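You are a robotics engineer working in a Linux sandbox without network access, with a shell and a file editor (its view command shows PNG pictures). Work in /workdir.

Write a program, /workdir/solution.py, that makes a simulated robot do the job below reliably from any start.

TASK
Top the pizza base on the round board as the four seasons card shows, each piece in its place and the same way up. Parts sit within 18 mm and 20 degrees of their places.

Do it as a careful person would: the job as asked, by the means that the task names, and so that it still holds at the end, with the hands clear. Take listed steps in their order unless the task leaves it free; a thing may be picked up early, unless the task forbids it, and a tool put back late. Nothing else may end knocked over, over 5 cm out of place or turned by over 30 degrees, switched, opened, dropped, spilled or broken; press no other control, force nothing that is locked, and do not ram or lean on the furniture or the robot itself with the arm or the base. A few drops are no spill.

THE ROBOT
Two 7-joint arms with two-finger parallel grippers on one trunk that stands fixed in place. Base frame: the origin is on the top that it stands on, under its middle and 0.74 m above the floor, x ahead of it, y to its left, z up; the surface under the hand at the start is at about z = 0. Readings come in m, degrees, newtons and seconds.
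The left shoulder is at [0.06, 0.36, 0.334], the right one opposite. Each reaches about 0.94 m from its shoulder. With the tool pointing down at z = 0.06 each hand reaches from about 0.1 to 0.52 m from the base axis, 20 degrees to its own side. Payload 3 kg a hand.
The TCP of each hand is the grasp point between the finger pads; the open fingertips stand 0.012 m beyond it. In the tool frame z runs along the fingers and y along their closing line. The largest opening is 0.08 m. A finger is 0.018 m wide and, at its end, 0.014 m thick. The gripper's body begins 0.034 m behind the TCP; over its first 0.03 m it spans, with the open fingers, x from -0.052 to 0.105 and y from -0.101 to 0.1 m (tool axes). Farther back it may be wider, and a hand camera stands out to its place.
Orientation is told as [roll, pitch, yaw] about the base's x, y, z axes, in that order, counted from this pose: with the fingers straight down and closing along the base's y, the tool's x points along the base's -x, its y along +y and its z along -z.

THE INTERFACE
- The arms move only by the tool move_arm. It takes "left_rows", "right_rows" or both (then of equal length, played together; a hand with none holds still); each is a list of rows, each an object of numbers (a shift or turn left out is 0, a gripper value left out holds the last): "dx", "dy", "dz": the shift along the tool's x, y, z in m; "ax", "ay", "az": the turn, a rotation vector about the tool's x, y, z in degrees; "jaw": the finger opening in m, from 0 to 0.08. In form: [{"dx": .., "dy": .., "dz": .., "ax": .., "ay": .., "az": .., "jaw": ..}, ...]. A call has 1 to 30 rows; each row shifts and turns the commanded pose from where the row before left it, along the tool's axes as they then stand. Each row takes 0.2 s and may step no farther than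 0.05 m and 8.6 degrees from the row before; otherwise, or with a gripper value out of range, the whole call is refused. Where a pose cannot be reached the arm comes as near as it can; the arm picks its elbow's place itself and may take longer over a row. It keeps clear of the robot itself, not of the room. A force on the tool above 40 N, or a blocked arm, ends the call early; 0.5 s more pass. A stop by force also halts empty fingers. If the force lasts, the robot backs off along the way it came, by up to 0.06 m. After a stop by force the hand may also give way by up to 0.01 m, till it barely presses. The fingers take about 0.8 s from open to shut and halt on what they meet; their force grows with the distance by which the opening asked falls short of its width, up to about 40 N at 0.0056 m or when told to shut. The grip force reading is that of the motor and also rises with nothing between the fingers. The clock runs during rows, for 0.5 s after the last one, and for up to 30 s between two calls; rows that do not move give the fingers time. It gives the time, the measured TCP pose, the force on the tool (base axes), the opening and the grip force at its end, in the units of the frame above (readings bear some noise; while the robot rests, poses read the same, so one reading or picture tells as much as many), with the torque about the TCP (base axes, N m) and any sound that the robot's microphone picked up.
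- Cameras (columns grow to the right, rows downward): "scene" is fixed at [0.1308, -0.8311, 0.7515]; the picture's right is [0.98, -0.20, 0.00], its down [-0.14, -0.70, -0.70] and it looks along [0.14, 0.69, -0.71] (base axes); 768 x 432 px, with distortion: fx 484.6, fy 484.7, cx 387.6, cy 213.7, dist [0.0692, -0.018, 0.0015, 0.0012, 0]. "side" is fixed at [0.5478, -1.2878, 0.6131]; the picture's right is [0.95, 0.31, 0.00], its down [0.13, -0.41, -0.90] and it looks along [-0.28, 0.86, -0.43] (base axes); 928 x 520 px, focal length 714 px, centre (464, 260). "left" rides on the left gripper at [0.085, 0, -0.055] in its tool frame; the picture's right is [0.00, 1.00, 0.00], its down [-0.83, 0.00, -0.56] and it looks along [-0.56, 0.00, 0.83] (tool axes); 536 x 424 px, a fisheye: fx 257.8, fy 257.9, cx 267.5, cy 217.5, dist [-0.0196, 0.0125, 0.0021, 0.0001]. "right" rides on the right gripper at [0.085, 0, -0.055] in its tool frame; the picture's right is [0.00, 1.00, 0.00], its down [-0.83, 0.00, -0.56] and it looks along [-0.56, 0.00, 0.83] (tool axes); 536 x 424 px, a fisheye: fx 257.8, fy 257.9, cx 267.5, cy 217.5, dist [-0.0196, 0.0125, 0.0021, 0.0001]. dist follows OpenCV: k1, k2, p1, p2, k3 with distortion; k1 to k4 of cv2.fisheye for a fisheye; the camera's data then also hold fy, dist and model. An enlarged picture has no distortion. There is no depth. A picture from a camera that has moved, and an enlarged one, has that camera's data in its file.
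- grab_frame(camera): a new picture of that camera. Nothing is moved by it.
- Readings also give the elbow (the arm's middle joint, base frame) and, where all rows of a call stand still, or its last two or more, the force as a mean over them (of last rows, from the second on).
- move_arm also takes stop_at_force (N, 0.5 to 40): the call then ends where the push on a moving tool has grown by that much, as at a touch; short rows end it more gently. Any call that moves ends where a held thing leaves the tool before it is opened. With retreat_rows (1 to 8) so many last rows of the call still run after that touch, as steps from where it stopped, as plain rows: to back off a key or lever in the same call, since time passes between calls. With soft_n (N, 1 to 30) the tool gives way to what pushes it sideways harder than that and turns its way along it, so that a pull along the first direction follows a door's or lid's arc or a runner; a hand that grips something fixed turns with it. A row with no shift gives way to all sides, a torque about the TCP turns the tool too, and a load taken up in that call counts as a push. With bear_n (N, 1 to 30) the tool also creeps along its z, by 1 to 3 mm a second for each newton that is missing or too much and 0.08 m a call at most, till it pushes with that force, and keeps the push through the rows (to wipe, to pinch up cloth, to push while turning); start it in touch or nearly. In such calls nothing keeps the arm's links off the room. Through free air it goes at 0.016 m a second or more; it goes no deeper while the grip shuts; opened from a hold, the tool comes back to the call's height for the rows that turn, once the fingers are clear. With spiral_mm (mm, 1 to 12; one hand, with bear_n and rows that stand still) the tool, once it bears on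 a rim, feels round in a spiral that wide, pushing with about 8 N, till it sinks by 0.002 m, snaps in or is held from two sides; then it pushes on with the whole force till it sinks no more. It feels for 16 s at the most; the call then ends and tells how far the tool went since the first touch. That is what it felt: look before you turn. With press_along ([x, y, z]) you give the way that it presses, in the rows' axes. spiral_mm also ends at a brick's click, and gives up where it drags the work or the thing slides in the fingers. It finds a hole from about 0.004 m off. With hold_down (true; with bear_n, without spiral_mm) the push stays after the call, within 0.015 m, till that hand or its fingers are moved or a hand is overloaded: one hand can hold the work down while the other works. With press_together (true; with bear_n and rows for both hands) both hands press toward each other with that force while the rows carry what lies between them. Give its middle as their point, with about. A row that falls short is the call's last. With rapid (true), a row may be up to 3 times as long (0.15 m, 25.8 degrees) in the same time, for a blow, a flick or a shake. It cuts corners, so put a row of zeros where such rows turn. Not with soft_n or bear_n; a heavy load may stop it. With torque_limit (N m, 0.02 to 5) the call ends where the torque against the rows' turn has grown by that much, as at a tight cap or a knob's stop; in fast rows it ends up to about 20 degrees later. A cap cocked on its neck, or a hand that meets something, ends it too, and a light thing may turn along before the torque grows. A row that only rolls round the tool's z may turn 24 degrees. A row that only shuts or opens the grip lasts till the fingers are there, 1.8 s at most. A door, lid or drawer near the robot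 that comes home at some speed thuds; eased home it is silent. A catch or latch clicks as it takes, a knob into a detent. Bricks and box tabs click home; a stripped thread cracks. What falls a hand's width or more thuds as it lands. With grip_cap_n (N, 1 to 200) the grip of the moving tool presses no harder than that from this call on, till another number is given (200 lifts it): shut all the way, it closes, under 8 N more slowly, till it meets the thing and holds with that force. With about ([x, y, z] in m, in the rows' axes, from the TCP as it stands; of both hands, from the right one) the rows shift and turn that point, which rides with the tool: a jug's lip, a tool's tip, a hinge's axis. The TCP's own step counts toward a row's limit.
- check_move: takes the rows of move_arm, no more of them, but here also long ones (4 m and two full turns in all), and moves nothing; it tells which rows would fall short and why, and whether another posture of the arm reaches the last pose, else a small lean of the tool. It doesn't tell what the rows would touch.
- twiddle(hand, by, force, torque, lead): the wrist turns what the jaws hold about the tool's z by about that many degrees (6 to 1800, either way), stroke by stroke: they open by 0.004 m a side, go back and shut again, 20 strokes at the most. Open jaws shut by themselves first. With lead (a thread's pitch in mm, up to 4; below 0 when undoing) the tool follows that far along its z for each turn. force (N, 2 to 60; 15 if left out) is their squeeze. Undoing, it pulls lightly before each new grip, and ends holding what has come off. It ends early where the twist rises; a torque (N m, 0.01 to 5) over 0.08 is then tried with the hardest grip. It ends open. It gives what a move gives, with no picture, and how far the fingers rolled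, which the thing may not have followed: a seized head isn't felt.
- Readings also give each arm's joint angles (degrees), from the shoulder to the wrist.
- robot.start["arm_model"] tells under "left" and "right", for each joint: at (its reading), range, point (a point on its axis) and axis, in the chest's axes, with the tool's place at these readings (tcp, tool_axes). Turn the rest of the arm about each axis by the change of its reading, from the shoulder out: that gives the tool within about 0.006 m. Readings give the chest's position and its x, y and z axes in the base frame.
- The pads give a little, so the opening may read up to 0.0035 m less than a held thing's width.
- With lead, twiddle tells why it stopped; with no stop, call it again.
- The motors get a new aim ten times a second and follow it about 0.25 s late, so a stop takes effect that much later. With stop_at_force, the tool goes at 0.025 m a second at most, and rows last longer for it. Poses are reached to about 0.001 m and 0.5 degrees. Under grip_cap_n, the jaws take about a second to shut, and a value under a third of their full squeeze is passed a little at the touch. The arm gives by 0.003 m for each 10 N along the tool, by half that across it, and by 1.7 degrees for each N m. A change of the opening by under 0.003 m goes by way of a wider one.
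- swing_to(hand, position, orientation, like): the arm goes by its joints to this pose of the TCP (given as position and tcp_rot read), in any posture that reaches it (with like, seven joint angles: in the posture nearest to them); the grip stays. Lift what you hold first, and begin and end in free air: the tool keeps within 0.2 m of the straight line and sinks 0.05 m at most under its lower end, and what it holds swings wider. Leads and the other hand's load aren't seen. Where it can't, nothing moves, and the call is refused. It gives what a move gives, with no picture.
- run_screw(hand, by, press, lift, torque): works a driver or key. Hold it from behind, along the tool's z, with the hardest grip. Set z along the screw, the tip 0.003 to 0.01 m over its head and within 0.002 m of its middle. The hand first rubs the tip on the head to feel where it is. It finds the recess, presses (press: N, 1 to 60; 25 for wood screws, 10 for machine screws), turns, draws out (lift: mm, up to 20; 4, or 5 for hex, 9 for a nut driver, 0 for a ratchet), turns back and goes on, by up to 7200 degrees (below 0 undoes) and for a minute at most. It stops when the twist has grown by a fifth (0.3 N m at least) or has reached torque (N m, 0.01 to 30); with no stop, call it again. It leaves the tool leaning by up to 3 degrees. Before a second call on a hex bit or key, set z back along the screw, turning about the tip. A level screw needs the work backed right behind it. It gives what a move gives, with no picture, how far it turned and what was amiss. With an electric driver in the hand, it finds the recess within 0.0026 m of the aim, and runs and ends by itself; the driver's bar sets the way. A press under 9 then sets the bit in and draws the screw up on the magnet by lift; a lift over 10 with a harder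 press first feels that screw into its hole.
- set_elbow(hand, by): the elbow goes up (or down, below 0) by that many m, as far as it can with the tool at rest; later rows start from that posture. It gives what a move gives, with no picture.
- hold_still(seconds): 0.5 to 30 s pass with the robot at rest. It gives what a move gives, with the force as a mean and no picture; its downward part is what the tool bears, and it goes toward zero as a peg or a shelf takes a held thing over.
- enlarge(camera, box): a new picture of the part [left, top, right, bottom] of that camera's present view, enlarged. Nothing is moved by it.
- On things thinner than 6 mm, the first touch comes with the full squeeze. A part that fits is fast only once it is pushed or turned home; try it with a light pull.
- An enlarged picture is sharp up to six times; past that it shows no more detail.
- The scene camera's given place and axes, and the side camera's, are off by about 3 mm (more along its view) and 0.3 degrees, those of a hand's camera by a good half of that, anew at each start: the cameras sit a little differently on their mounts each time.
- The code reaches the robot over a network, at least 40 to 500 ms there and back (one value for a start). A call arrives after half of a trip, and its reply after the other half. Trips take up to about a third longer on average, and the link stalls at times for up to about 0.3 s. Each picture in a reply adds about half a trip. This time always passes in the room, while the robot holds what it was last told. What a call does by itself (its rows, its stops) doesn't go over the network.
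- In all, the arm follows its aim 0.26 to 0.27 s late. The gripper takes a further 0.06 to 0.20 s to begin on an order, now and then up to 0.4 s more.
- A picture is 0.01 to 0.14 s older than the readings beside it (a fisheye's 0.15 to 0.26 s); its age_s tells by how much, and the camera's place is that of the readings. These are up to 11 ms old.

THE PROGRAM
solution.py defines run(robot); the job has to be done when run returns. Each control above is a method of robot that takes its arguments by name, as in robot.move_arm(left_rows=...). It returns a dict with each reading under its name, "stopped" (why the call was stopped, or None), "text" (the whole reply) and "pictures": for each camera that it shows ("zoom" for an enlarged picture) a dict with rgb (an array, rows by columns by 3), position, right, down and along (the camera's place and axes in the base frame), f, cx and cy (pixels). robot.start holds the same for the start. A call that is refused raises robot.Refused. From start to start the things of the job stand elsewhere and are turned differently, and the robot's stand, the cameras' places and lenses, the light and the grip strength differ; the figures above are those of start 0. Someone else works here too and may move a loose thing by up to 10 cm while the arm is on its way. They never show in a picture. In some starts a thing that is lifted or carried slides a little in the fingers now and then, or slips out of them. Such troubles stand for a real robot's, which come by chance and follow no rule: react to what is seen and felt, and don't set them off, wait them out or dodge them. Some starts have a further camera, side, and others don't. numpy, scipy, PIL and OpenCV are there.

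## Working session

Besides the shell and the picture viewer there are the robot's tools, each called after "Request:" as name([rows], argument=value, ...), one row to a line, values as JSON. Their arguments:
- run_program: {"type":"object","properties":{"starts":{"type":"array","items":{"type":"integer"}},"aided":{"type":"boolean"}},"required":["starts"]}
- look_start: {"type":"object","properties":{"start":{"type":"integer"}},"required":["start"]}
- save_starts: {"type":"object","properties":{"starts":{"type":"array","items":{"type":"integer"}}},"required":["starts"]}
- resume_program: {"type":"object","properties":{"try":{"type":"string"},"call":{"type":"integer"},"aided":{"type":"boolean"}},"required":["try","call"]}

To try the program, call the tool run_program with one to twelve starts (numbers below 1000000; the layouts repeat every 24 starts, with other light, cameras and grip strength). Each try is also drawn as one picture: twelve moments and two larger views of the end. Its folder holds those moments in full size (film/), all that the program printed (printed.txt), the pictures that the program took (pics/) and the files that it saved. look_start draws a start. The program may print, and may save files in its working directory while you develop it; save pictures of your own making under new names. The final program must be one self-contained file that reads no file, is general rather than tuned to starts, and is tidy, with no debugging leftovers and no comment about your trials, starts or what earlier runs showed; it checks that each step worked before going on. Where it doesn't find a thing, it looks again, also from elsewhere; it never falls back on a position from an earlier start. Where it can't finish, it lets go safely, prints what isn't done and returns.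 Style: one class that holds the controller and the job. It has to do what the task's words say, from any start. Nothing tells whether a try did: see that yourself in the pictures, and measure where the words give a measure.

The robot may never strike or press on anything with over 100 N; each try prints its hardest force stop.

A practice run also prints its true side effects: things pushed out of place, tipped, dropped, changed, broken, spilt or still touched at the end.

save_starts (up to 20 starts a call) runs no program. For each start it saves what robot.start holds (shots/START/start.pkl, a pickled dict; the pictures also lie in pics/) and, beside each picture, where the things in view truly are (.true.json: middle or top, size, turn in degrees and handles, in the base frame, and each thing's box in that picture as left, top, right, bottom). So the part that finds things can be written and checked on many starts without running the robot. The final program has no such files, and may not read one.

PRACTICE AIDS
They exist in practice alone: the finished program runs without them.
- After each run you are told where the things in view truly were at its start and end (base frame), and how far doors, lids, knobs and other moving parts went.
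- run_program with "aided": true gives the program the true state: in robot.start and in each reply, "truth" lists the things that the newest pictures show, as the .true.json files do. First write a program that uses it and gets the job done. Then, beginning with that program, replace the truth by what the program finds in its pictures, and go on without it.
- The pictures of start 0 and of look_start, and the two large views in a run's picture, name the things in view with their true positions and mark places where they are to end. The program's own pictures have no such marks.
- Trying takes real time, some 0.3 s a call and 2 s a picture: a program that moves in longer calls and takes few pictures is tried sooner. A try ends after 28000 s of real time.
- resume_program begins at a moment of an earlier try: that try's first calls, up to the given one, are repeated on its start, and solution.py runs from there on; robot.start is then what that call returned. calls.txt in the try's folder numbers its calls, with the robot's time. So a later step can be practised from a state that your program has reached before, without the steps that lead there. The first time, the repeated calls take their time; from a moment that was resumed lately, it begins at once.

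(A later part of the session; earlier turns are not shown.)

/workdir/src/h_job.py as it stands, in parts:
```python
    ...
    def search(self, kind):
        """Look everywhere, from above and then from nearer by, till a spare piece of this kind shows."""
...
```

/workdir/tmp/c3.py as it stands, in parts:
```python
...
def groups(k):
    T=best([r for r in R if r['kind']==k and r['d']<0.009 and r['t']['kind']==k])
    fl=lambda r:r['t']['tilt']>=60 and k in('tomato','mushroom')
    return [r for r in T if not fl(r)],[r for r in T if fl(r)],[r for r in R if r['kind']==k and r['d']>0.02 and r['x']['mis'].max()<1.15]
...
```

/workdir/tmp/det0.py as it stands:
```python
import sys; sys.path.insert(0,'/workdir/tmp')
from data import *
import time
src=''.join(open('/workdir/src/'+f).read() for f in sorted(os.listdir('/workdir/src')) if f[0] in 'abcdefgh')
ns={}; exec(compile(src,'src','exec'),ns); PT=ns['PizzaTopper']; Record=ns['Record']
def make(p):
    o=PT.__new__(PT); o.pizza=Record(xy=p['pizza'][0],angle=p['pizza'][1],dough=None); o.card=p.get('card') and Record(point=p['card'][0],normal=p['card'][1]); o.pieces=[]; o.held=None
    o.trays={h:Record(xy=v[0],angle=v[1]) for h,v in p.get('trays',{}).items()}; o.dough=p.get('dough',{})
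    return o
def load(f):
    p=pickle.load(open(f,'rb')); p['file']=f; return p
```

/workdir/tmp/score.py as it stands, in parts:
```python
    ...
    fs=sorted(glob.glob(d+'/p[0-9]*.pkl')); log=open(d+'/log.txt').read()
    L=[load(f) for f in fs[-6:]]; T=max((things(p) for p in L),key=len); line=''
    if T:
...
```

Request:
run_program(starts=[204,205,206,207,208,209,210,211,212,213,214,215], aided=true)

```text
start 204: the program ran to its end; ended at 603 s after 322 calls; force stops 0; side effects: none; picture: runs/029_start204/film.png
truly, at the start (base frame, m): mozzarella slice middle [0.249, -0.457, 0.015], turned -89.0 degrees; sausage slice middle [0.315, -0.456, 0.014], turned -52.0 degrees; sausage slice middle [0.381, -0.455, 0.014], turned -15.0 degrees; sausage slice middle [0.447, -0.453, 0.014], turned 22.0 degrees; mozzarella slice middle [0.226, 0.095, 0.015], turned -32.0 degrees; black olive middle [0.292, 0.093, 0.017], turned 5.0 degrees; black olive middle [0.358, 0.091, 0.017], turned 42.0 degrees; black olive middle [0.424, 0.088, 0.017], turned 79.0 degrees; mozzarella slice middle [0.221, 0.031, 0.015], turned 28.0 degrees; mushroom cap middle [0.287, 0.029, 0.016], turned 65.0 degrees; mushroom cap middle [0.353, 0.027, 0.016], turned 102.0 degrees; mushroom cap middle [0.419, 0.025, 0.016], turned 139.0 degrees; mozzarella slice middle [0.25, -0.393, 0.015], turned 91.0 degrees; tomato half middle [0.316, -0.392, 0.016], turned 128.0 degrees; tomato half middle [0.382, -0.391, 0.016], turned 165.0 degrees; tomato half middle [0.448, -0.389, 0.016], turned -158.0 degrees
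truly, at the end (base frame, m): mozzarella slice middle [0.387, -0.217, 0.027], turned -74.0 degrees; sausage slice middle [0.444, -0.214, 0.026], turned -36.0 degrees; sausage slice middle [0.385, -0.272, 0.026], turned 61.0 degrees; sausage slice middle [0.421, -0.25, 0.026], turned -13.0 degrees; mozzarella slice middle [0.387, -0.155, 0.027], turned -32.0 degrees; black olive middle [0.442, -0.158, 0.029], turned 89.0 degrees; black olive middle [0.384, -0.105, 0.029], turned -89.0 degrees; black olive middle [0.421, -0.124, 0.029], turned 90.0 degrees; mozzarella slice middle [0.325, -0.155, 0.027], turned 31.0 degrees; mushroom cap middle [0.296, -0.125, 0.028], turned 31.0 degrees; mushroom cap middle [0.331, -0.1, 0.028], turned 3.0 degrees; mushroom cap middle [0.272, -0.158, 0.028], turned 152.0 degrees; mozzarella slice middle [0.324, -0.219, 0.027], turned 96.0 degrees; tomato half middle [0.293, -0.253, 0.028], turned 160.0 degrees; tomato half middle [0.329, -0.271, 0.028], turned -95.0 degrees; tomato half middle [0.27, -0.213, 0.028], turned -161.0 degrees
Setback: the mozzarella slipped from the fingers.
Setback: the mozzarella slipped from the fingers.
Setback: the mozzarella slipped from the fingers.
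Setback: the mozzarella slipped from the fingers.
Setback: the right hand did not get there: stopped in row 2 (right hand): the arm was blocked (arm near the robot's body); the commanded pose is now the measured one.
Setback: the sausage is not where it was seen.
All 16 pieces lie in their places.

start 205: the program ran to its end; ended at 607 s after 332 calls; force stops 0; side effects: none; picture: runs/029_start205/film.png
truly, at the start (base frame, m): mozzarella slice middle [0.268, -0.465, 0.015], turned -89.0 degrees; sausage slice middle [0.334, -0.464, 0.014], turned -52.0 degrees; sausage slice middle [0.4, -0.463, 0.014], turned -15.0 degrees; sausage slice middle [0.466, -0.463, 0.014], turned 22.0 degrees; mozzarella slice middle [0.279, 0.104, 0.015], turned -29.0 degrees; black olive middle [0.345, 0.105, 0.017], turned 8.0 degrees; black olive middle [0.411, 0.107, 0.017], turned 45.0 degrees; black olive middle [0.477, 0.109, 0.017], turned 82.0 degrees; mozzarella slice middle [0.278, 0.04, 0.015], turned 31.0 degrees; mushroom cap middle [0.344, 0.041, 0.016], turned 68.0 degrees; mushroom cap middle [0.41, 0.043, 0.016], turned 105.0 degrees; mushroom cap middle [0.476, 0.045, 0.016], turned 142.0 degrees; mozzarella slice middle [0.27, -0.401, 0.015], turned 91.0 degrees; tomato half middle [0.336, -0.4, 0.016], turned 128.0 degrees; tomato half middle [0.402, -0.399, 0.016], turned 165.0 degrees; tomato half middle [0.468, -0.399, 0.016], turned -158.0 degrees
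truly, at the end (base frame, m): mozzarella slice middle [0.389, -0.218, 0.027], turned -72.0 degrees; sausage slice middle [0.383, -0.266, 0.026], turned 28.0 degrees; sausage slice middle [0.423, -0.247, 0.026], turned -51.0 degrees; sausage slice middle [0.444, -0.208, 0.026], turned 65.0 degrees; mozzarella slice middle [0.389, -0.153, 0.027], turned -32.0 degrees; black olive middle [0.385, -0.096, 0.029], turned 87.0 degrees; black olive middle [0.423, -0.122, 0.029], turned -89.0 degrees; black olive middle [0.447, -0.155, 0.029], turned 91.0 degrees; mozzarella slice middle [0.324, -0.151, 0.027], turned 60.0 degrees; mushroom cap middle [0.293, -0.12, 0.028], turned 34.0 degrees; mushroom cap middle [0.328, -0.098, 0.028], turned 7.0 degrees; mushroom cap middle [0.271, -0.156, 0.028], turned 155.0 degrees; mozzarella slice middle [0.324, -0.217, 0.027], turned 51.0 degrees; tomato half middle [0.291, -0.247, 0.028], turned 160.0 degrees; tomato half middle [0.332, -0.268, 0.028], turned -103.0 degrees; tomato half middle [0.275, -0.21, 0.028], turned -169.0 degrees
Setback: the mozzarella slipped from the fingers.
Setback: the sausage is no longer under the hand.
Setback: the sausage is not where it was seen.
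Setback: the olive slipped from the fingers.
All 16 pieces lie in their places.

start 206: the program ran to its end; ended at 629 s after 286 calls; force stops 1, the hardest at 40 N; side effects: none; picture: runs/029_start206/film.png
truly, at the start (base frame, m): mozzarella slice middle [0.24, -0.459, 0.015], turned -98.0 degrees; sausage slice middle [0.306, -0.468, 0.014], turned -61.0 degrees; sausage slice middle [0.371, -0.476, 0.014], turned -24.0 degrees; sausage slice middle [0.436, -0.485, 0.014], turned 13.0 degrees; mozzarella slice middle [0.215, 0.104, 0.015], turned -35.0 degrees; black olive middle [0.281, 0.098, 0.017], turned 2.0 degrees; black olive middle [0.346, 0.092, 0.017], turned 39.0 degrees; black olive middle [0.412, 0.086, 0.017], turned 76.0 degrees; mozzarella slice middle [0.206, 0.041, 0.015], turned 25.0 degrees; mushroom cap middle [0.272, 0.035, 0.016], turned 62.0 degrees; mushroom cap middle [0.338, 0.029, 0.016], turned 99.0 degrees; mushroom cap middle [0.403, 0.023, 0.016], turned 136.0 degrees; mozzarella slice middle [0.252, -0.396, 0.015], turned 82.0 degrees; tomato half middle [0.317, -0.405, 0.016], turned 119.0 degrees; tomato half middle [0.383, -0.413, 0.016], turned 156.0 degrees; tomato half middle [0.448, -0.422, 0.016], turned -167.0 degrees
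truly, at the end (base frame, m): mozzarella slice middle [0.39, -0.212, 0.027], turned -138.0 degrees; sausage slice middle [0.387, -0.266, 0.026], turned 23.0 degrees; sausage slice middle [0.423, -0.243, 0.026], turned -60.0 degrees; sausage slice middle [0.444, -0.207, 0.026], turned -11.0 degrees; mozzarella slice middle [0.39, -0.149, 0.027], turned -36.0 degrees; black olive middle [0.446, -0.153, 0.029], turned 91.0 degrees; black olive middle [0.383, -0.09, 0.029], turned -87.0 degrees; black olive middle [0.422, -0.118, 0.029], turned 94.0 degrees; mozzarella slice middle [0.326, -0.149, 0.027], turned 58.0 degrees; mushroom cap middle [0.267, -0.151, 0.028], turned 73.0 degrees; mushroom cap middle [0.295, -0.116, 0.028], turned 63.0 degrees; mushroom cap middle [0.331, -0.093, 0.028], turned 32.0 degrees; mozzarella slice middle [0.326, -0.214, 0.027], turned 41.0 degrees; tomato half middle [0.296, -0.247, 0.028], turned 155.0 degrees; tomato half middle [0.333, -0.269, 0.028], turned -108.0 degrees; tomato half middle [0.27, -0.212, 0.028], turned -171.0 degrees
Setback: the olive is no longer under the hand.
Setback: the olive is not where it was seen.
All 16 pieces lie in their places.

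start 207: the program ran to its end; ended at 498 s after 280 calls; force stops 0; side effects: none; picture: runs/029_start207/film.png
truly, at the start (base frame, m): mozzarella slice middle [0.243, -0.457, 0.015], turned -97.0 degrees; sausage slice middle [0.309, -0.465, 0.014], turned -60.0 degrees; sausage slice middle [0.374, -0.472, 0.014], turned -23.0 degrees; sausage slice middle [0.44, -0.48, 0.014], turned 14.0 degrees; mozzarella slice middle [0.26, 0.104, 0.015], turned -31.0 degrees; black olive middle [0.326, 0.102, 0.017], turned 6.0 degrees; black olive middle [0.392, 0.101, 0.017], turned 43.0 degrees; black olive middle [0.458, 0.099, 0.017], turned 80.0 degrees; mozzarella slice middle [0.256, 0.04, 0.015], turned 29.0 degrees; mushroom cap middle [0.322, 0.038, 0.016], turned 66.0 degrees; mushroom cap middle [0.388, 0.037, 0.016], turned 103.0 degrees; mushroom cap middle [0.454, 0.035, 0.016], turned 140.0 degrees; mozzarella slice middle [0.254, -0.394, 0.015], turned 83.0 degrees; tomato half middle [0.319, -0.402, 0.016], turned 120.0 degrees; tomato half middle [0.385, -0.409, 0.016], turned 157.0 degrees; tomato half middle [0.45, -0.417, 0.016], turned -166.0 degrees
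truly, at the end (base frame, m): mozzarella slice middle [0.388, -0.219, 0.027], turned -137.0 degrees; sausage slice middle [0.388, -0.272, 0.026], turned 20.0 degrees; sausage slice middle [0.423, -0.25, 0.026], turned -59.0 degrees; sausage slice middle [0.447, -0.212, 0.026], turned 30.0 degrees; mozzarella slice middle [0.388, -0.154, 0.027], turned -5.0 degrees; black olive middle [0.442, -0.158, 0.029], turned -87.0 degrees; black olive middle [0.383, -0.099, 0.029], turned -89.0 degrees; black olive middle [0.421, -0.122, 0.029], turned 90.0 degrees; mozzarella slice middle [0.324, -0.149, 0.027], turned 35.0 degrees; mushroom cap middle [0.289, -0.119, 0.028], turned 34.0 degrees; mushroom cap middle [0.33, -0.097, 0.028], turned -1.0 degrees; mushroom cap middle [0.268, -0.163, 0.028], turned 156.0 degrees; mozzarella slice middle [0.326, -0.22, 0.027], turned 44.0 degrees; tomato half middle [0.295, -0.25, 0.028], turned 151.0 degrees; tomato half middle [0.331, -0.268, 0.028], turned -116.0 degrees; tomato half middle [0.275, -0.215, 0.028], turned -170.0 degrees
Setback: the mozzarella slipped from the fingers.
All 16 pieces lie in their places.

start 208: the program ran to its end; ended at 512 s after 282 calls; force stops 0; side effects: none; picture: runs/029_start208/film.png
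truly, at the start (base frame, m): mozzarella slice middle [0.24, -0.456, 0.015], turned -96.0 degrees; sausage slice middle [0.306, -0.463, 0.014], turned -59.0 degrees; sausage slice middle [0.371, -0.47, 0.014], turned -22.0 degrees; sausage slice middle [0.437, -0.477, 0.014], turned 15.0 degrees; mozzarella slice middle [0.254, 0.114, 0.015], turned -34.0 degrees; black olive middle [0.32, 0.11, 0.017], turned 3.0 degrees; black olive middle [0.386, 0.106, 0.017], turned 40.0 degrees; black olive middle [0.452, 0.101, 0.017], turned 77.0 degrees; mozzarella slice middle [0.247, 0.05, 0.015], turned 26.0 degrees; mushroom cap middle [0.313, 0.046, 0.016], turned 63.0 degrees; mushroom cap middle [0.379, 0.042, 0.016], turned 100.0 degrees; mushroom cap middle [0.445, 0.038, 0.016], turned 137.0 degrees; mozzarella slice middle [0.25, -0.393, 0.015], turned 84.0 degrees; tomato half middle [0.315, -0.4, 0.016], turned 121.0 degrees; tomato half middle [0.381, -0.407, 0.016], turned 158.0 degrees; tomato half middle [0.447, -0.413, 0.016], turned -165.0 degrees
truly, at the end (base frame, m): mozzarella slice middle [0.39, -0.225, 0.027], turned -138.0 degrees; sausage slice middle [0.383, -0.274, 0.026], turned 16.0 degrees; sausage slice middle [0.421, -0.254, 0.026], turned -58.0 degrees; sausage slice middle [0.445, -0.218, 0.026], turned 27.0 degrees; mozzarella slice middle [0.39, -0.15, 0.027], turned -36.0 degrees; black olive middle [0.445, -0.164, 0.029], turned -92.0 degrees; black olive middle [0.381, -0.104, 0.029], turned -90.0 degrees; black olive middle [0.423, -0.126, 0.029], turned 88.0 degrees; mozzarella slice middle [0.326, -0.157, 0.027], turned 27.0 degrees; mushroom cap middle [0.272, -0.161, 0.028], turned 88.0 degrees; mushroom cap middle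 [0.294, -0.124, 0.028], turned 65.0 degrees; mushroom cap middle [0.334, -0.1, 0.028], turned 38.0 degrees; mozzarella slice middle [0.323, -0.223, 0.027], turned 42.0 degrees; tomato half middle [0.295, -0.252, 0.028], turned 149.0 degrees; tomato half middle [0.331, -0.276, 0.028], turned 94.0 degrees; tomato half middle [0.272, -0.214, 0.028], turned -173.0 degrees
Setback: the mushroom is no longer under the hand.
Setback: the mushroom is not where it was seen.
All 16 pieces lie in their places.

start 209: the program ran to its end; ended at 616 s after 280 calls; force stops 0; side effects: none; picture: runs/029_start209/film.png
truly, at the start (base frame, m): mozzarella slice middle [0.242, -0.465, 0.015], turned -88.0 degrees; sausage slice middle [0.308, -0.463, 0.014], turned -51.0 degrees; sausage slice middle [0.374, -0.461, 0.014], turned -14.0 degrees; sausage slice middle [0.44, -0.459, 0.014], turned 23.0 degrees; mozzarella slice middle [0.19, 0.116, 0.015], turned -33.0 degrees; black olive middle [0.256, 0.112, 0.017], turned 4.0 degrees; black olive middle [0.322, 0.109, 0.017], turned 41.0 degrees; black olive middle [0.388, 0.105, 0.017], turned 78.0 degrees; mozzarella slice middle [0.183, 0.052, 0.015], turned 27.0 degrees; mushroom cap middle [0.249, 0.049, 0.016], turned 64.0 degrees; mushroom cap middle [0.315, 0.045, 0.016], turned 101.0 degrees; mushroom cap middle [0.381, 0.041, 0.016], turned 138.0 degrees; mozzarella slice middle [0.243, -0.401, 0.015], turned 92.0 degrees; tomato half middle [0.309, -0.399, 0.016], turned 129.0 degrees; tomato half middle [0.375, -0.397, 0.016], turned 166.0 degrees; tomato half middle [0.441, -0.395, 0.016], turned -157.0 degrees
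truly, at the end (base frame, m): mozzarella slice middle [0.388, -0.22, 0.027], turned -128.0 degrees; sausage slice middle [0.445, -0.213, 0.026], turned -35.0 degrees; sausage slice middle [0.383, -0.268, 0.026], turned 62.0 degrees; sausage slice middle [0.421, -0.25, 0.026], turned -13.0 degrees; mozzarella slice middle [0.39, -0.152, 0.027], turned -61.0 degrees; black olive middle [0.445, -0.158, 0.029], turned 87.0 degrees; black olive middle [0.385, -0.099, 0.029], turned -87.0 degrees; black olive middle [0.422, -0.122, 0.029], turned 92.0 degrees; mozzarella slice middle [0.323, -0.154, 0.027], turned 51.0 degrees; mushroom cap middle [0.267, -0.158, 0.028], turned 80.0 degrees; mushroom cap middle [0.289, -0.119, 0.028], turned 65.0 degrees; mushroom cap middle [0.329, -0.098, 0.028], turned 40.0 degrees; mozzarella slice middle [0.325, -0.218, 0.027], turned 52.0 degrees; tomato half middle [0.292, -0.248, 0.028], turned 162.0 degrees; tomato half middle [0.332, -0.269, 0.028], turned -102.0 degrees; tomato half middle [0.27, -0.211, 0.028], turned -165.0 degrees
All 16 pieces lie in their places.

start 210: the program ran to its end; ended at 485 s after 273 calls; force stops 0; side effects: none; picture: runs/029_start210/film.png
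truly, at the start (base frame, m): mozzarella slice middle [0.229, -0.481, 0.015], turned -88.0 degrees; sausage slice middle [0.295, -0.479, 0.014], turned -51.0 degrees; sausage slice middle [0.361, -0.477, 0.014], turned -14.0 degrees; sausage slice middle [0.427, -0.474, 0.014], turned 23.0 degrees; mozzarella slice middle [0.225, 0.114, 0.015], turned -35.0 degrees; black olive middle [0.291, 0.108, 0.017], turned 2.0 degrees; black olive middle [0.356, 0.102, 0.017], turned 39.0 degrees; black olive middle [0.422, 0.096, 0.017], turned 76.0 degrees; mozzarella slice middle [0.216, 0.05, 0.015], turned 25.0 degrees; mushroom cap middle [0.282, 0.044, 0.016], turned 62.0 degrees; mushroom cap middle [0.347, 0.038, 0.016], turned 99.0 degrees; mushroom cap middle [0.413, 0.032, 0.016], turned 136.0 degrees; mozzarella slice middle [0.23, -0.417, 0.015], turned 92.0 degrees; tomato half middle [0.296, -0.415, 0.016], turned 129.0 degrees; tomato half middle [0.362, -0.413, 0.016], turned 166.0 degrees; tomato half middle [0.428, -0.41, 0.016], turned -157.0 degrees
truly, at the end (base frame, m): mozzarella slice middle [0.39, -0.22, 0.027], turned -128.0 degrees; sausage slice middle [0.444, -0.212, 0.026], turned -31.0 degrees; sausage slice middle [0.384, -0.269, 0.026], turned 62.0 degrees; sausage slice middle [0.42, -0.251, 0.026], turned -12.0 degrees; mozzarella slice middle [0.388, -0.154, 0.027], turned -36.0 degrees; black olive middle [0.444, -0.157, 0.029], turned -90.0 degrees; black olive middle [0.383, -0.1, 0.029], turned -91.0 degrees; black olive middle [0.422, -0.122, 0.029], turned 86.0 degrees; mozzarella slice middle [0.324, -0.154, 0.027], turned 26.0 degrees; mushroom cap middle [0.292, -0.122, 0.028], turned 27.0 degrees; mushroom cap middle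 [0.331, -0.097, 0.028], turned 0.0 degrees; mushroom cap middle [0.267, -0.16, 0.028], turned 149.0 degrees; mozzarella slice middle [0.324, -0.22, 0.027], turned 52.0 degrees; tomato half middle [0.272, -0.213, 0.028], turned 132.0 degrees; tomato half middle [0.292, -0.248, 0.028], turned -162.0 degrees; tomato half middle [0.333, -0.274, 0.028], turned -65.0 degrees
Setback: the tomato is no longer under the hand.
All 16 pieces lie in their places.

start 211: the program ran to its end; ended at 489 s after 269 calls; force stops 0; side effects: none; picture: runs/029_start211/film.png
truly, at the start (base frame, m): mozzarella slice middle [0.243, -0.456, 0.015], turned -94.0 degrees; sausage slice middle [0.309, -0.461, 0.014], turned -57.0 degrees; sausage slice middle [0.375, -0.465, 0.014], turned -20.0 degrees; sausage slice middle [0.441, -0.469, 0.014], turned 17.0 degrees; mozzarella slice middle [0.25, 0.12, 0.015], turned -31.0 degrees; black olive middle [0.316, 0.119, 0.017], turned 6.0 degrees; black olive middle [0.382, 0.117, 0.017], turned 43.0 degrees; black olive middle [0.448, 0.116, 0.017], turned 80.0 degrees; mozzarella slice middle [0.246, 0.056, 0.015], turned 29.0 degrees; mushroom cap middle [0.312, 0.055, 0.016], turned 66.0 degrees; mushroom cap middle [0.378, 0.054, 0.016], turned 103.0 degrees; mushroom cap middle [0.444, 0.052, 0.016], turned 140.0 degrees; mozzarella slice middle [0.25, -0.393, 0.015], turned 86.0 degrees; tomato half middle [0.316, -0.397, 0.016], turned 123.0 degrees; tomato half middle [0.382, -0.401, 0.016], turned 160.0 degrees; tomato half middle [0.448, -0.405, 0.016], turned -163.0 degrees
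truly, at the end (base frame, m): mozzarella slice middle [0.388, -0.218, 0.027], turned -121.0 degrees; sausage slice middle [0.446, -0.214, 0.026], turned -41.0 degrees; sausage slice middle [0.383, -0.272, 0.026], turned 52.0 degrees; sausage slice middle [0.422, -0.252, 0.026], turned -19.0 degrees; mozzarella slice middle [0.388, -0.154, 0.027], turned 5.0 degrees; black olive middle [0.442, -0.157, 0.029], turned -89.0 degrees; black olive middle [0.382, -0.101, 0.029], turned -91.0 degrees; black olive middle [0.421, -0.122, 0.029], turned 90.0 degrees; mozzarella slice middle [0.323, -0.154, 0.027], turned 33.0 degrees; mushroom cap middle [0.291, -0.12, 0.028], turned 31.0 degrees; mushroom cap middle [0.33, -0.098, 0.028], turned 1.0 degrees; mushroom cap middle [0.269, -0.157, 0.028], turned 154.0 degrees; mozzarella slice middle [0.323, -0.219, 0.027], turned 50.0 degrees; tomato half middle [0.292, -0.254, 0.028], turned 155.0 degrees; tomato half middle [0.328, -0.27, 0.028], turned -100.0 degrees; tomato half middle [0.269, -0.214, 0.028], turned -167.0 degrees
Setback: the mozzarella is no longer under the hand.
All 16 pieces lie in their places.

start 212: the program ran to its end; ended at 558 s after 284 calls; force stops 0; side effects: none; picture: runs/029_start212/film.png
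truly, at the start (base frame, m): mozzarella slice middle [0.247, -0.476, 0.015], turned -86.0 degrees; sausage slice middle [0.313, -0.471, 0.014], turned -49.0 degrees; sausage slice middle [0.379, -0.467, 0.014], turned -12.0 degrees; sausage slice middle [0.445, -0.463, 0.014], turned 25.0 degrees; mozzarella slice middle [0.235, 0.09, 0.015], turned -29.0 degrees; black olive middle [0.301, 0.092, 0.017], turned 8.0 degrees; black olive middle [0.367, 0.093, 0.017], turned 45.0 degrees; black olive middle [0.433, 0.094, 0.017], turned 82.0 degrees; mozzarella slice middle [0.233, 0.026, 0.015], turned 31.0 degrees; mushroom cap middle [0.299, 0.028, 0.016], turned 68.0 degrees; mushroom cap middle [0.365, 0.029, 0.016], turned 105.0 degrees; mushroom cap middle [0.431, 0.03, 0.016], turned 142.0 degrees; mozzarella slice middle [0.246, -0.412, 0.015], turned 94.0 degrees; tomato half middle [0.312, -0.407, 0.016], turned 131.0 degrees; tomato half middle [0.377, -0.403, 0.016], turned 168.0 degrees; tomato half middle [0.443, -0.399, 0.016], turned -155.0 degrees
truly, at the end (base frame, m): mozzarella slice middle [0.389, -0.219, 0.027], turned -126.0 degrees; sausage slice middle [0.446, -0.212, 0.026], turned -34.0 degrees; sausage slice middle [0.384, -0.27, 0.026], turned 64.0 degrees; sausage slice middle [0.422, -0.251, 0.026], turned -11.0 degrees; mozzarella slice middle [0.387, -0.152, 0.027], turned -33.0 degrees; black olive middle [0.445, -0.159, 0.029], turned 88.0 degrees; black olive middle [0.386, -0.095, 0.029], turned -90.0 degrees; black olive middle [0.423, -0.119, 0.029], turned 88.0 degrees; mozzarella slice middle [0.325, -0.152, 0.027], turned 32.0 degrees; mushroom cap middle [0.292, -0.115, 0.028], turned 32.0 degrees; mushroom cap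 middle [0.334, -0.094, 0.028], turned -2.0 degrees; mushroom cap middle [0.27, -0.157, 0.028], turned 154.0 degrees; mozzarella slice middle [0.327, -0.219, 0.027], turned 54.0 degrees; tomato half middle [0.292, -0.249, 0.028], turned 165.0 degrees; tomato half middle [0.331, -0.27, 0.028], turned -94.0 degrees; tomato half middle [0.271, -0.212, 0.028], turned -161.0 degrees
Setback: the fingers did not close well on the mushroom.
All 16 pieces lie in their places.

start 213: the program ran to its end; ended at 535 s after 285 calls; force stops 0; side effects: none; picture: runs/029_start213/film.png
truly, at the start (base frame, m): mozzarella slice middle [0.262, -0.464, 0.015], turned -93.0 degrees; sausage slice middle [0.328, -0.468, 0.014], turned -56.0 degrees; sausage slice middle [0.394, -0.472, 0.014], turned -19.0 degrees; sausage slice middle [0.46, -0.476, 0.014], turned 18.0 degrees; mozzarella slice middle [0.276, 0.109, 0.015], turned -37.0 degrees; black olive middle [0.341, 0.101, 0.017], turned 0.0 degrees; black olive middle [0.407, 0.093, 0.017], turned 37.0 degrees; black olive middle [0.472, 0.086, 0.017], turned 74.0 degrees; mozzarella slice middle [0.265, 0.046, 0.015], turned 23.0 degrees; mushroom cap middle [0.331, 0.038, 0.016], turned 60.0 degrees; mushroom cap middle [0.396, 0.03, 0.016], turned 97.0 degrees; mushroom cap middle [0.462, 0.022, 0.016], turned 134.0 degrees; mozzarella slice middle [0.269, -0.4, 0.015], turned 87.0 degrees; tomato half middle [0.335, -0.404, 0.016], turned 124.0 degrees; tomato half middle [0.401, -0.408, 0.016], turned 161.0 degrees; tomato half middle [0.467, -0.412, 0.016], turned -162.0 degrees
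truly, at the end (base frame, m): mozzarella slice middle [0.39, -0.218, 0.027], turned -134.0 degrees; sausage slice middle [0.384, -0.268, 0.026], turned 19.0 degrees; sausage slice middle [0.422, -0.248, 0.026], turned -24.0 degrees; sausage slice middle [0.444, -0.21, 0.026], turned 29.0 degrees; mozzarella slice middle [0.388, -0.154, 0.027], turned -36.0 degrees; black olive middle [0.443, -0.158, 0.029], turned -92.0 degrees; black olive middle [0.382, -0.098, 0.029], turned -87.0 degrees; black olive middle [0.419, -0.123, 0.029], turned 89.0 degrees; mozzarella slice middle [0.323, -0.154, 0.027], turned 28.0 degrees; mushroom cap middle [0.291, -0.12, 0.028], turned 25.0 degrees; mushroom cap middle [0.33, -0.097, 0.028], turned -3.0 degrees; mushroom cap middle [0.268, -0.158, 0.028], turned 151.0 degrees; mozzarella slice middle [0.325, -0.217, 0.027], turned 47.0 degrees; tomato half middle [0.292, -0.251, 0.028], turned 155.0 degrees; tomato half middle [0.332, -0.271, 0.028], turned 100.0 degrees; tomato half middle [0.272, -0.212, 0.028], turned -170.0 degrees
Setback: the sausage is no longer under the hand.
All 16 pieces lie in their places.

start 214: the program ran to its end; ended at 651 s after 303 calls; force stops 0; side effects: none; picture: runs/029_start214/film.png
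truly, at the start (base frame, m): mozzarella slice middle [0.262, -0.473, 0.015], turned -85.0 degrees; sausage slice middle [0.328, -0.468, 0.014], turned -48.0 degrees; sausage slice middle [0.394, -0.463, 0.014], turned -11.0 degrees; sausage slice middle [0.46, -0.457, 0.014], turned 26.0 degrees; mozzarella slice middle [0.261, 0.116, 0.015], turned -32.0 degrees; black olive middle [0.327, 0.114, 0.017], turned 5.0 degrees; black olive middle [0.393, 0.111, 0.017], turned 42.0 degrees; black olive middle [0.459, 0.109, 0.017], turned 79.0 degrees; mozzarella slice middle [0.256, 0.052, 0.015], turned 28.0 degrees; mushroom cap middle [0.322, 0.05, 0.016], turned 65.0 degrees; mushroom cap middle [0.387, 0.047, 0.016], turned 102.0 degrees; mushroom cap middle [0.453, 0.045, 0.016], turned 139.0 degrees; mozzarella slice middle [0.26, -0.409, 0.015], turned 95.0 degrees; tomato half middle [0.326, -0.404, 0.016], turned 132.0 degrees; tomato half middle [0.392, -0.399, 0.016], turned 169.0 degrees; tomato half middle [0.458, -0.393, 0.016], turned -154.0 degrees
truly, at the end (base frame, m): mozzarella slice middle [0.39, -0.215, 0.027], turned -124.0 degrees; sausage slice middle [0.446, -0.209, 0.026], turned -24.0 degrees; sausage slice middle [0.383, -0.265, 0.026], turned 65.0 degrees; sausage slice middle [0.423, -0.247, 0.026], turned -10.0 degrees; mozzarella slice middle [0.39, -0.152, 0.027], turned -33.0 degrees; black olive middle [0.444, -0.157, 0.029], turned -91.0 degrees; black olive middle [0.385, -0.096, 0.029], turned -91.0 degrees; black olive middle [0.422, -0.121, 0.029], turned 91.0 degrees; mozzarella slice middle [0.323, -0.151, 0.027], turned 29.0 degrees; mushroom cap middle [0.294, -0.118, 0.028], turned 30.0 degrees; mushroom cap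 middle [0.33, -0.098, 0.028], turned 4.0 degrees; mushroom cap middle [0.271, -0.158, 0.028], turned 157.0 degrees; mozzarella slice middle [0.325, -0.217, 0.027], turned 120.0 degrees; tomato half middle [0.296, -0.246, 0.028], turned 164.0 degrees; tomato half middle [0.326, -0.264, 0.028], turned -90.0 degrees; tomato half middle [0.272, -0.209, 0.028], turned -158.0 degrees
Setback: the mozzarella slipped from the fingers.
Setback: the mozzarella is no longer under the hand.
All 16 pieces lie in their places.

start 215: the program ran to its end; ended at 532 s after 294 calls; force stops 0; side effects: none; picture: runs/029_start215/film.png
truly, at the start (base frame, m): mozzarella slice middle [0.262, -0.47, 0.015], turned -87.0 degrees; sausage slice middle [0.328, -0.467, 0.014], turned -50.0 degrees; sausage slice middle [0.394, -0.463, 0.014], turned -13.0 degrees; sausage slice middle [0.46, -0.46, 0.014], turned 24.0 degrees; mozzarella slice middle [0.192, 0.087, 0.015], turned -24.0 degrees; black olive middle [0.258, 0.094, 0.017], turned 13.0 degrees; black olive middle [0.324, 0.101, 0.017], turned 50.0 degrees; black olive middle [0.389, 0.107, 0.017], turned 87.0 degrees; mozzarella slice middle [0.196, 0.023, 0.015], turned 36.0 degrees; mushroom cap middle [0.262, 0.03, 0.016], turned 73.0 degrees; mushroom cap middle [0.327, 0.037, 0.016], turned 110.0 degrees; mushroom cap middle [0.393, 0.043, 0.016], turned 147.0 degrees; mozzarella slice middle [0.262, -0.406, 0.015], turned 93.0 degrees; tomato half middle [0.328, -0.403, 0.016], turned 130.0 degrees; tomato half middle [0.393, -0.399, 0.016], turned 167.0 degrees; tomato half middle [0.459, -0.396, 0.016], turned -156.0 degrees
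truly, at the end (base frame, m): mozzarella slice middle [0.392, -0.215, 0.027], turned -127.0 degrees; sausage slice middle [0.446, -0.209, 0.026], turned -26.0 degrees; sausage slice middle [0.389, -0.271, 0.026], turned 67.0 degrees; sausage slice middle [0.427, -0.249, 0.026], turned -11.0 degrees; mozzarella slice middle [0.389, -0.151, 0.027], turned -7.0 degrees; black olive middle [0.445, -0.156, 0.029], turned 87.0 degrees; black olive middle [0.385, -0.097, 0.029], turned 89.0 degrees; black olive middle [0.424, -0.12, 0.029], turned 88.0 degrees; mozzarella slice middle [0.326, -0.15, 0.027], turned 65.0 degrees; mushroom cap middle [0.294, -0.118, 0.028], turned 36.0 degrees; mushroom cap middle [0.333, -0.098, 0.028], turned 34.0 degrees; mushroom cap middle [0.27, -0.155, 0.028], turned 157.0 degrees; mozzarella slice middle [0.326, -0.217, 0.027], turned 54.0 degrees; tomato half middle [0.293, -0.245, 0.028], turned 163.0 degrees; tomato half middle [0.335, -0.269, 0.028], turned -104.0 degrees; tomato half middle [0.273, -0.21, 0.028], turned -163.0 degrees
Setback: the mozzarella is no longer under the hand.
Setback: the mozzarella slipped from the fingers.
Setback: the mushroom is no longer under the hand.
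All 16 pieces lie in their places.
```

```bash
cd /workdir/tmp && sed -i 's/for f in fs\[-6:\]\]; T=max((things(p) for p in L)/for f in fs[-6:]]; T=max((things(p) for p in L[::-1])/; s/.stops.,\[s\[:40\] for s in re.findall(.STOP (.\*).,log)\],/"touches",log.count("STOP"),/' score.py && python3 score.py '029*' | cut -c1-130; cd ../runs; grep STOP 029_start206/log.txt | cut -c1-20,60-420 | grep -v "stop_at_force': 2.5"; grep -B7 -A4 "blocked" 029_start204/log.txt | cut -c1-260 | head -30
```

```text
029_start204 n=16 worst 8.3 mm, olive 1 deg, tilt 0, pizza [ 357. -183.] 0.2 | pics 88 plans 19 touches 14 sounds 0 ['the mozzarel
029_start205 n=16 worst 7.9 mm, olive 3 deg, tilt 144, pizza [ 354. -185.] -0.3 | pics 92 plans 19 touches 7 sounds 0 ['the mozzar
029_start206 n=16 worst 7.6 mm, olive 3 deg, tilt 0, pizza [ 358. -183.] 0.5 | pics 83 plans 17 touches 7 sounds 0 ['the olive is 
029_start207 n=16 worst 6.8 mm, olive 3 deg, tilt 0, pizza [ 358. -187.] 0.5 | pics 80 plans 17 touches 5 sounds 0 ['the mozzarell
029_start208 n=16 worst 8.3 mm, olive 1 deg, tilt 0, pizza [ 358. -190.] -1.1 | pics 84 plans 17 touches 5 sounds 0 ['the mushroom
029_start209 n=16 worst 4.3 mm, olive 3 deg, tilt 0, pizza [ 355. -184.] -0.2 | pics 78 plans 16 touches 3 sounds 0 []
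029_start210 n=16 worst 4.6 mm, olive 4 deg, tilt 0, pizza [ 357. -187.] -0.1 | pics 80 plans 17 touches 6 sounds 0 ['the tomato i
029_start211 n=16 worst 5.6 mm, olive 1 deg, tilt 0, pizza [ 356. -188.] -0.3 | pics 80 plans 17 touches 6 sounds 0 ['the mozzarel
029_start212 n=16 worst 7.3 mm, olive 2 deg, tilt 0, pizza [ 359. -185.] -0.5 | pics 81 plans 17 touches 6 sounds 0 ['the fingers 
029_start213 n=16 worst 4.4 mm, olive 3 deg, tilt 0, pizza [ 356. -186.] 0.1 | pics 81 plans 17 touches 5 sounds 0 ['the sausage i
029_start214 n=16 worst 8.3 mm, olive 1 deg, tilt 0, pizza [ 356. -186.] -0.4 | pics 89 plans 18 touches 7 sounds 0 ['the mozzarel
029_start215 n=16 worst 7.5 mm, olive 3 deg, tilt 0, pizza [ 357. -183.] 0.2 | pics 87 plans 19 touches 6 sounds 0 ['the mozzarell
42 move_arm move<shu065, 0.0414, 0.0203] rot=[0.0, 0.0, -32.0] F=[-1.1, -0.1, 0.1] gap=0.0484 g=0.1 q=[58, 18, 2, 161, -22, 2, 50] {} STOP stopped in row 1 (left hand): the force on the tool passed its limit at 40 N (the readings are from after the stop); the commanded pose is now the measured one
284 grab_frame snap<snap<view<look {'camera': 'right'}
   picture 77
   sees mozz(387,-216) toma(294,-251) mozz(324,-218) saus(442,-213) saus(419,-249) saus(384,-270)
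285 move_arm move<go<travel<lower t=531.1 right rows=6 pos=[0.3288, -0.2713, 0.0608] rot=[-0.1, 17.9, 100.0] F=[-0.2, -0.1, -0.7] gap=0.0289 g=5.5 q=[-22, 3, 39, 168, -60, 23, -25] {}
286 move_arm move<lower<lay<transfer t=533.2 right rows=7 pos=[0.3285, -0.2714, 0.0408] rot=[0.0, 18.0, 100.0] F=[-0.1, -0.1, 0.1] gap=0.0289 g=5.3 q=[-22, 10, 36, 164, -72, 25, -16] {'stop_at_force': 2.5}
287 move_arm move<let_go<lay<transfer t=534.3 right rows=1 pos=[0.3285, -0.2715, 0.0407] rot=[0.0, 17.9, 100.0] F=[0.3, 0.5, -0.1] gap=0.0338 g=0.0 q=[-22, 10, 36, 164, -72, 25, -16] {}
288 move_arm move<let_go<lay<transfer t=535.5 right rows=3 pos=[0.3291, -0.2723, 0.0628] rot=[0.0, 17.9, 100.0] F=[-0.3, -1.2, 0.7] gap=0.0338 g=0.0 q=[-22, 2, 39, 168, -59, 23, -26] {}
289 move_arm move<go<travel<view t=536.5 right rows=6 pos=[0.329, -0.2721, 0.0642] rot=[-0.1, 18.0, 100.0] F=[0.3, 0.3, -0.7] gap=0.0600 g=0.1 q=[-23, 2, 39, 168, -58, 23, -27] {} STOP stopped in row 2 (right hand): the arm was blocked (arm near the robot's bo
   RECOVER the right hand did not get there: stopped in row 2 (right hand): the arm was blocked (arm near the robot's body); the commanded pose is now the measured one
290 move_arm move<recover<recover<top_pizza t=537.8 right rows=3 pos=[0.3288, -0.2725, 0.065] rot=[0.0, 17.9, 100.0] F=[0.7, 0.1, -0.3] gap=0.0600 g=0.0 q=[-23, 2, 40, 168, -57, 23, -28] {} STOP stopped in row 2 (right hand): the arm was blocked (arm near the 
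291 move_arm move<go<travel<view t=539.1 right rows=17 pos=[0.3287, -0.2726, 0.066] rot=[-0.1, 18.0, 100.0] F=[-0.8, -0.7, 0.2] gap=0.0600 g=0.0 q=[-23, 1, 40, 168, -56, 22, -28] {} STOP stopped in row 2 (right hand): the arm was blocked (arm near the robot's 
292 move_arm move<go<travel<view t=544.0 right rows=17 pos=[0.4744, -0.391, 0.1095] rot=[0.2, 0.0, -0.3] F=[0.1, -0.6, 1.3] gap=0.0600 g=0.0 q=[-24, 5, 18, 153, -4, 22, -1] {}
293 grab_frame snap<snap<view<look {'camera': 'right'}
   picture 78
   sees toma(449,-390) saus(422,-253) saus(386,-275)
```

```bash
cd /workdir/runs; sed -n '/^36 /,/^48 /p' 029_start206/log.txt | cut -c1-215; echo; grep -B4 RECOVER 029_start204/log.txt | grep -v "^--" | head -22 | sed 's/ q=\[[^]]*\]//; s/move_arm move<//' | cut -c1-200; grep -c "arm was blocked" 02[89]*/log.txt | grep -v ":0"; grep -h PLAN 02[89]*/log.txt | awk '{print $2,$3,$(NF-8),$(NF-2)}' | awk '{k=$1" "$2" lean"$3" lay"int(($4+200)/40)*40-180; c[k]++} END{for(k in c) printf "%s:%d; ",k,c[k]}' | tr ';' '\n' | sort | grep -E "lay(100|140|-100|60)" | tr '\n' ';'
```

```text
36 move_arm move<go<travel<view t=83.3 left rows=11 pos=[0.2291, 0.0289, 0.1079] rot=[-0.1, 0.1, -27.8] F=[-0.2, -0.8, -0.3] gap=0.0600 g=0.0 q=[45, 0, 18, 161, 1, 19, 34] {}
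37 grab_frame snap<snap<view<look {'camera': 'left'}
   picture 14
   sees oliv(279,97,4) mush(270,35) mozz(207,41) mozz(215,103)
   PLAN mozzarella left [0.207 0.041] cost 2.41 lean 0 hold 0.002 take_yaw -32 lay_yaw 0 lay_z 0.026
38 move_arm move<go<travel<take t=87.0 left rows=5 pos=[0.2065, 0.0409, 0.0501] rot=[-0.1, 0.1, -31.9] F=[0.8, -0.6, 0.3] gap=0.0509 g=0.1 q=[50, 11, 11, 163, -17, 7, 46] {'grip_cap_n': 200}
39 grab_frame snap<snap<take<take {'camera': 'left'}
   picture 15
   sees mozz(205,42) mozz(214,103)
40 move_arm move<take<take<transfer t=90.9 left rows=10 pos=[0.2077, 0.041, 0.02] rot=[-0.1, 0.0, -31.9] F=[1.2, -0.6, 1.1] gap=0.0509 g=0.1 q=[58, 18, 2, 161, -22, 2, 50] {'stop_at_force': 3}
41 move_arm move<shut<take<take t=93.0 left rows=1 pos=[0.2072, 0.0412, 0.02] rot=[0.0, 0.0, -32.0] F=[0.0, -0.2, -0.1] gap=0.0354 g=1.0 q=[58, 18, 2, 161, -22, 2, 50] {'grip_cap_n': 1}
42 move_arm move<shut<take<take t=94.4 left rows=1 pos=[0.2065, 0.0414, 0.0203] rot=[0.0, 0.0, -32.0] F=[-1.1, -0.1, 0.1] gap=0.0484 g=0.1 q=[58, 18, 2, 161, -22, 2, 50] {} STOP stopped in row 1 (left hand): the for
43 move_arm move<shut<take<take t=96.2 left rows=1 pos=[0.2064, 0.0414, 0.0202] rot=[0.0, 0.0, -32.0] F=[-0.8, 0.8, 0.2] gap=0.0356 g=1.1 q=[58, 18, 2, 161, -22, 2, 50] {'grip_cap_n': 1}
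44 move_arm move<shut<take<take t=97.5 left rows=1 pos=[0.2064, 0.0414, 0.0202] rot=[0.0, 0.0, -32.0] F=[0.2, -0.1, 0.3] gap=0.0508 g=0.0 q=[58, 18, 2, 161, -22, 2, 50] {}
45 move_arm move<shut<take<take t=99.7 left rows=1 pos=[0.2064, 0.0413, 0.0204] rot=[0.0, 0.0, -32.0] F=[1.0, -0.6, 0.9] gap=0.0359 g=0.9 q=[58, 18, 2, 161, -22, 2, 50] {'grip_cap_n': 1}
46 move_arm move<shut<take<take t=101.1 left rows=1 pos=[0.2064, 0.0413, 0.0203] rot=[0.0, 0.0, -32.0] F=[-0.5, 0.1, -1.2] gap=0.0509 g=0.1 q=[58, 18, 2, 161, -22, 2, 50] {}
47 move_arm move<shut<take<take t=103.5 left rows=1 pos=[0.2064, 0.0413, 0.0203] rot=[0.0, 0.0, -32.0] F=[-0.4, 0.3, 1.3] gap=0.0366 g=0.5 q=[58, 18, 2, 161, -22, 2, 50] {'grip_cap_n': 1}
48 move_arm move<shut<take<take t=104.9 left rows=1 pos=[0.2063, 0.0412, 0.0202] rot=[0.0, 0.0, -32.0] F=[-0.3, 0.0, -0.3] gap=0.0508 g=0.1 q=[58, 18, 2, 161, -22, 2, 50] {}

32 shut<take<take t=59.6 right rows=1 pos=[0.2525, -0.3943, 0.0247] rot=[0.0, 29.8, -0.1] F=[-0.9, -0.2, 0.2] gap=0.0355 g=0.7 {'grip_cap_n': 1}
33 shut<take<take t=60.7 right rows=1 pos=[0.2525, -0.3943, 0.0247] rot=[0.0, 29.8, -0.1] F=[-0.5, 0.2, -0.5] gap=0.0515 g=0.1 {}
34 shut<take<take t=62.9 right rows=1 pos=[0.2526, -0.3943, 0.0248] rot=[0.0, 29.7, -0.1] F=[-1.0, 0.7, -0.1] gap=0.0365 g=0.4 {'grip_cap_n': 1}
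35 go<travel<view t=64.5 right rows=14 pos=[0.2683, -0.3771, 0.0726] rot=[-0.3, 29.9, -4.4] F=[-0.8, 0.1, 0.8] gap=0.0198 g=0.1 {} STOP stopped in row 5 (right hand): the held thing left the tool; the
   RECOVER the mozzarella slipped from the fingers
   sees mozz(250,-396)
43 take<take<transfer t=78.2 right rows=10 pos=[0.2494, -0.3957, 0.0254] rot=[0.0, 30.0, -27.8] F=[-0.1, 0.1, 0.9] gap=0.0513 g=0.0 {'stop_at_force': 3}
44 shut<take<take t=81.7 right rows=1 pos=[0.2494, -0.3957, 0.0254] rot=[0.0, 30.0, -27.7] F=[-0.8, 0.0, 0.6] gap=0.0352 g=7.3 {'grip_cap_n': 1}
45 go<travel<view t=83.0 right rows=14 pos=[0.2504, -0.3949, 0.068] rot=[0.0, 29.6, -28.2] F=[-0.9, 0.2, -0.6] gap=0.0227 g=0.0 {} STOP stopped in row 4 (right hand): the held thing left the tool; the
   RECOVER the mozzarella slipped from the fingers
58 grab_frame snap<snap<view<look {'camera': 'right'}
   picture 18
   sees 
59 go<travel<lower t=109.4 right rows=5 pos=[0.3248, -0.2169, 0.0583] rot=[-0.1, 35.9, 43.9] F=[0.5, -0.1, 0.7] gap=0.0233 g=0.1 {} STOP stopped in row 5 (right hand): the held thing left the tool; th
   RECOVER the mozzarella slipped from the fingers
98 shut<take<take t=179.4 right rows=1 pos=[0.2511, -0.4577, 0.0255] rot=[-0.1, 23.9, -24.1] F=[0.8, 1.0, 0.8] gap=0.0353 g=1.2 {'grip_cap_n': 1}
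99 shut<take<take t=180.5 right rows=1 pos=[0.2511, -0.4577, 0.0254] rot=[-0.1, 23.9, -24.1] F=[0.0, 0.2, -0.7] gap=0.0515 g=0.2 {}
100 shut<take<take t=183.3 right rows=1 pos=[0.251, -0.4577, 0.026] rot=[-0.1, 23.9, -24.1] F=[-1.1, 0.5, 0.2] gap=0.0358 g=0.5 {'grip_cap_n': 1}
101 go<travel<view t=185.9 right rows=16 pos=[0.3348, -0.3467, 0.0727] rot=[-0.2, 23.9, -33.8] F=[-0.2, 0.1, -1.0] gap=0.0217 g=0.1 {} STOP stopped in row 10 (right hand): the held thing left the tool
   RECOVER the mozzarella slipped from the fingers
286 lower<lay<transfer t=533.2 right rows=7 pos=[0.3285, -0.2714, 0.0408] rot=[0.0, 18.0, 100.0] F=[-0.1, -0.1, 0.1] gap=0.0289 g=5.3 {'stop_at_force': 2.5}
287 let_go<lay<transfer t=534.3 right rows=1 pos=[0.3285, -0.2715, 0.0407] rot=[0.0, 17.9, 100.0] F=[0.3, 0.5, -0.1] gap=0.0338 g=0.0 {}
029_start204/log.txt:4
 mozzarella right lean36 lay60:1; mushroom left lean0 lay-100:7; mushroom left lean12 lay-100:2; mushroom left lean6 lay-100:8; olive left lean0 lay-100:22; olive left lean12 lay-100:3; olive left lean18 lay-100:3; olive left lean6 lay-100:8; sausage right lean0 lay100:1; sausage right lean0 lay60:6; sausage right lean12 lay100:2; sausage right lean12 lay60:1; sausage right lean6 lay100:1; sausage right lean6 lay60:5; tomato right lean12 lay100:3; tomato right lean18 lay100:11;olive left lean30 lay-100:1;
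```

```bash
cd /workdir/tmp && cat > zerr.py <<'EOF'
import re,glob,sys,numpy as np
np.set_printoptions(precision=1,suppress=True,linewidth=200)
E={}
for d in sorted(d for p in sys.argv[1:] for d in glob.glob('/workdir/runs/'+p)):
    plan=None
    for l in open(d+'/log.txt'):
        m=re.match(r'\s+PLAN (\w+) (\w+) .* lean (\S+) hold (\S+) .* lay_z (\S+)',l)
        if m: plan=m.groups(); continue
        m=re.search(r'pos=\[(\S+), (\S+), (\S+)\]',l)
        if not m or not plan: continue
        z=float(m[3]); a=np.radians(float(plan[2])); off=.012*np.cos(a)+.009*np.sin(a)
        if ' move<take<take' in l and 'stop_at' in l: E.setdefault(('take',plan[1],'STOP' in l),[]).append((z-off-.008-float(plan[3]))*1000)
        if ' move<lower<lay' in l: E.setdefault(('lay',plan[1],'STOP' in l),[]).append((z-off-float(plan[4]))*1000)
for k,v in sorted(E.items()): print(k,len(v),np.percentile(v,[0,5,25,50,75,95,100]))
EOF
python3 zerr.py '028*' '029*'; cat probe_mozz.py | head -50; cd ../runs; for r in 020 021 022 023 024 025; do echo $r $(cat ${r}_start112/log.txt | grep -o "'grip_cap_n': [0-9.]*" | sort | uniq -c | tr '\n' ' '); done
```

```text
('lay', 'left', False) 79 [-2.8 -1.4 -0.6 -0.4  0.1  1.1  1.6]
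('lay', 'left', True) 49 [-2.  -0.8 -0.7 -0.5 -0.2  1.   1.4]
('lay', 'right', False) 103 [-2.  -1.2 -0.4  0.2  0.9  2.2  3.4]
('lay', 'right', True) 24 [-2.2 -2.  -0.8 -0.6 -0.2  1.7  4.6]
('take', 'left', False) 129 [-3.2 -2.  -1.  -0.3  0.2  1.2  2.2]
('take', 'left', True) 3 [-1.8 -1.8 -1.8 -1.8 -1.7 -1.5 -1.5]
('take', 'right', False) 125 [-2.7 -1.5 -0.6 -0.   0.4  1.9 12. ]
('take', 'right', True) 9 [-8.2 -7.5 -2.1 -1.8 -1.7 -1.6 -1.5]

class Probe(Dev):
    USE_TRUTH = True
    def run(self):
        self.find_pizza(); self.look(self.pizza.xy, 0.2)
        for hand in self.SIDES: self.trays[hand] = Record(xy=self.pizza.xy + (0, 0.26 * self.SIDES[hand]), angle=0)
        pieces = sorted((p for p in self.pieces if p.kind == 'mozzarella'), key=lambda p: -p.xy[1])
        for piece, mode in zip(pieces, '1230'):
            hand = 'left' if piece.xy[1] > self.pizza.xy[1] else 'right'
            self.work_with(hand)
            piece.floor = self.TRAY_Z
            out = [mode + ':']
            def note(tag=''):
                out.append('%s%.1f/%.1f%s' % (tag, self.gap(hand) * 1000, self.state[hand + '_grip_force'], '!' if self.state['stopped'] else ''))
            for i in range(6):
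                plan = self.plan_transfer(hand, piece, piece.xy, 0)
                self.grips += [Record(hand=hand, xy=piece.xy, yaw=plan.take_yaw)] * 3
                pose = lambda z: self.grip_pose(plan.origin, z, plan.take_yaw, plan.lean)
                self.move(hand, self.route(hand, self.pose(hand), pose(0.03)), jaw=0.051); self.move(hand, [pose(plan.take_z)], step=0.005, stop_at_force=3)
                self.move(hand, [], jaw=0, grip_cap_n=1); note()
                self.move(hand, [pose(0.05), pose(0.05) + (0.04, 0, 0, 0, 0), pose(0.05)], step=0.025, rest=12); note('^')
                self.move(hand, [pose(plan.take_z + 0.001)], step=0.01); out.append('%.1f;' % (self.gap(hand) * 1000))
                self.move(hand, [], jaw=0.044); self.move(hand, [pose(0.035)])
                T = self.robot.last.get('truth'); T = T['things'] if isinstance(T, dict) else T
                if self.gap(hand) and '^0.' in out[-2]: break
            print(' '.join(out))
        self.park(self.hand)

def run(robot):
    Probe(Logged(robot)).run()
020 1 'grip_cap_n': 1 4 'grip_cap_n': 10 4 'grip_cap_n': 12 2 'grip_cap_n': 2 5 'grip_cap_n': 3 4 'grip_cap_n': 4 4 'grip_cap_n': 5 4 'grip_cap_n': 6 4 'grip_cap_n': 7 4 'grip_cap_n': 8
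021
022 32 'grip_cap_n': 7
023 8 'grip_cap_n': 1 8 'grip_cap_n': 2.5 16 'grip_cap_n': 200
024 16 'grip_cap_n': 1 16 'grip_cap_n': 2
025 23 'grip_cap_n': 1cat: 021_start112/log.txt: No such file or directory
```

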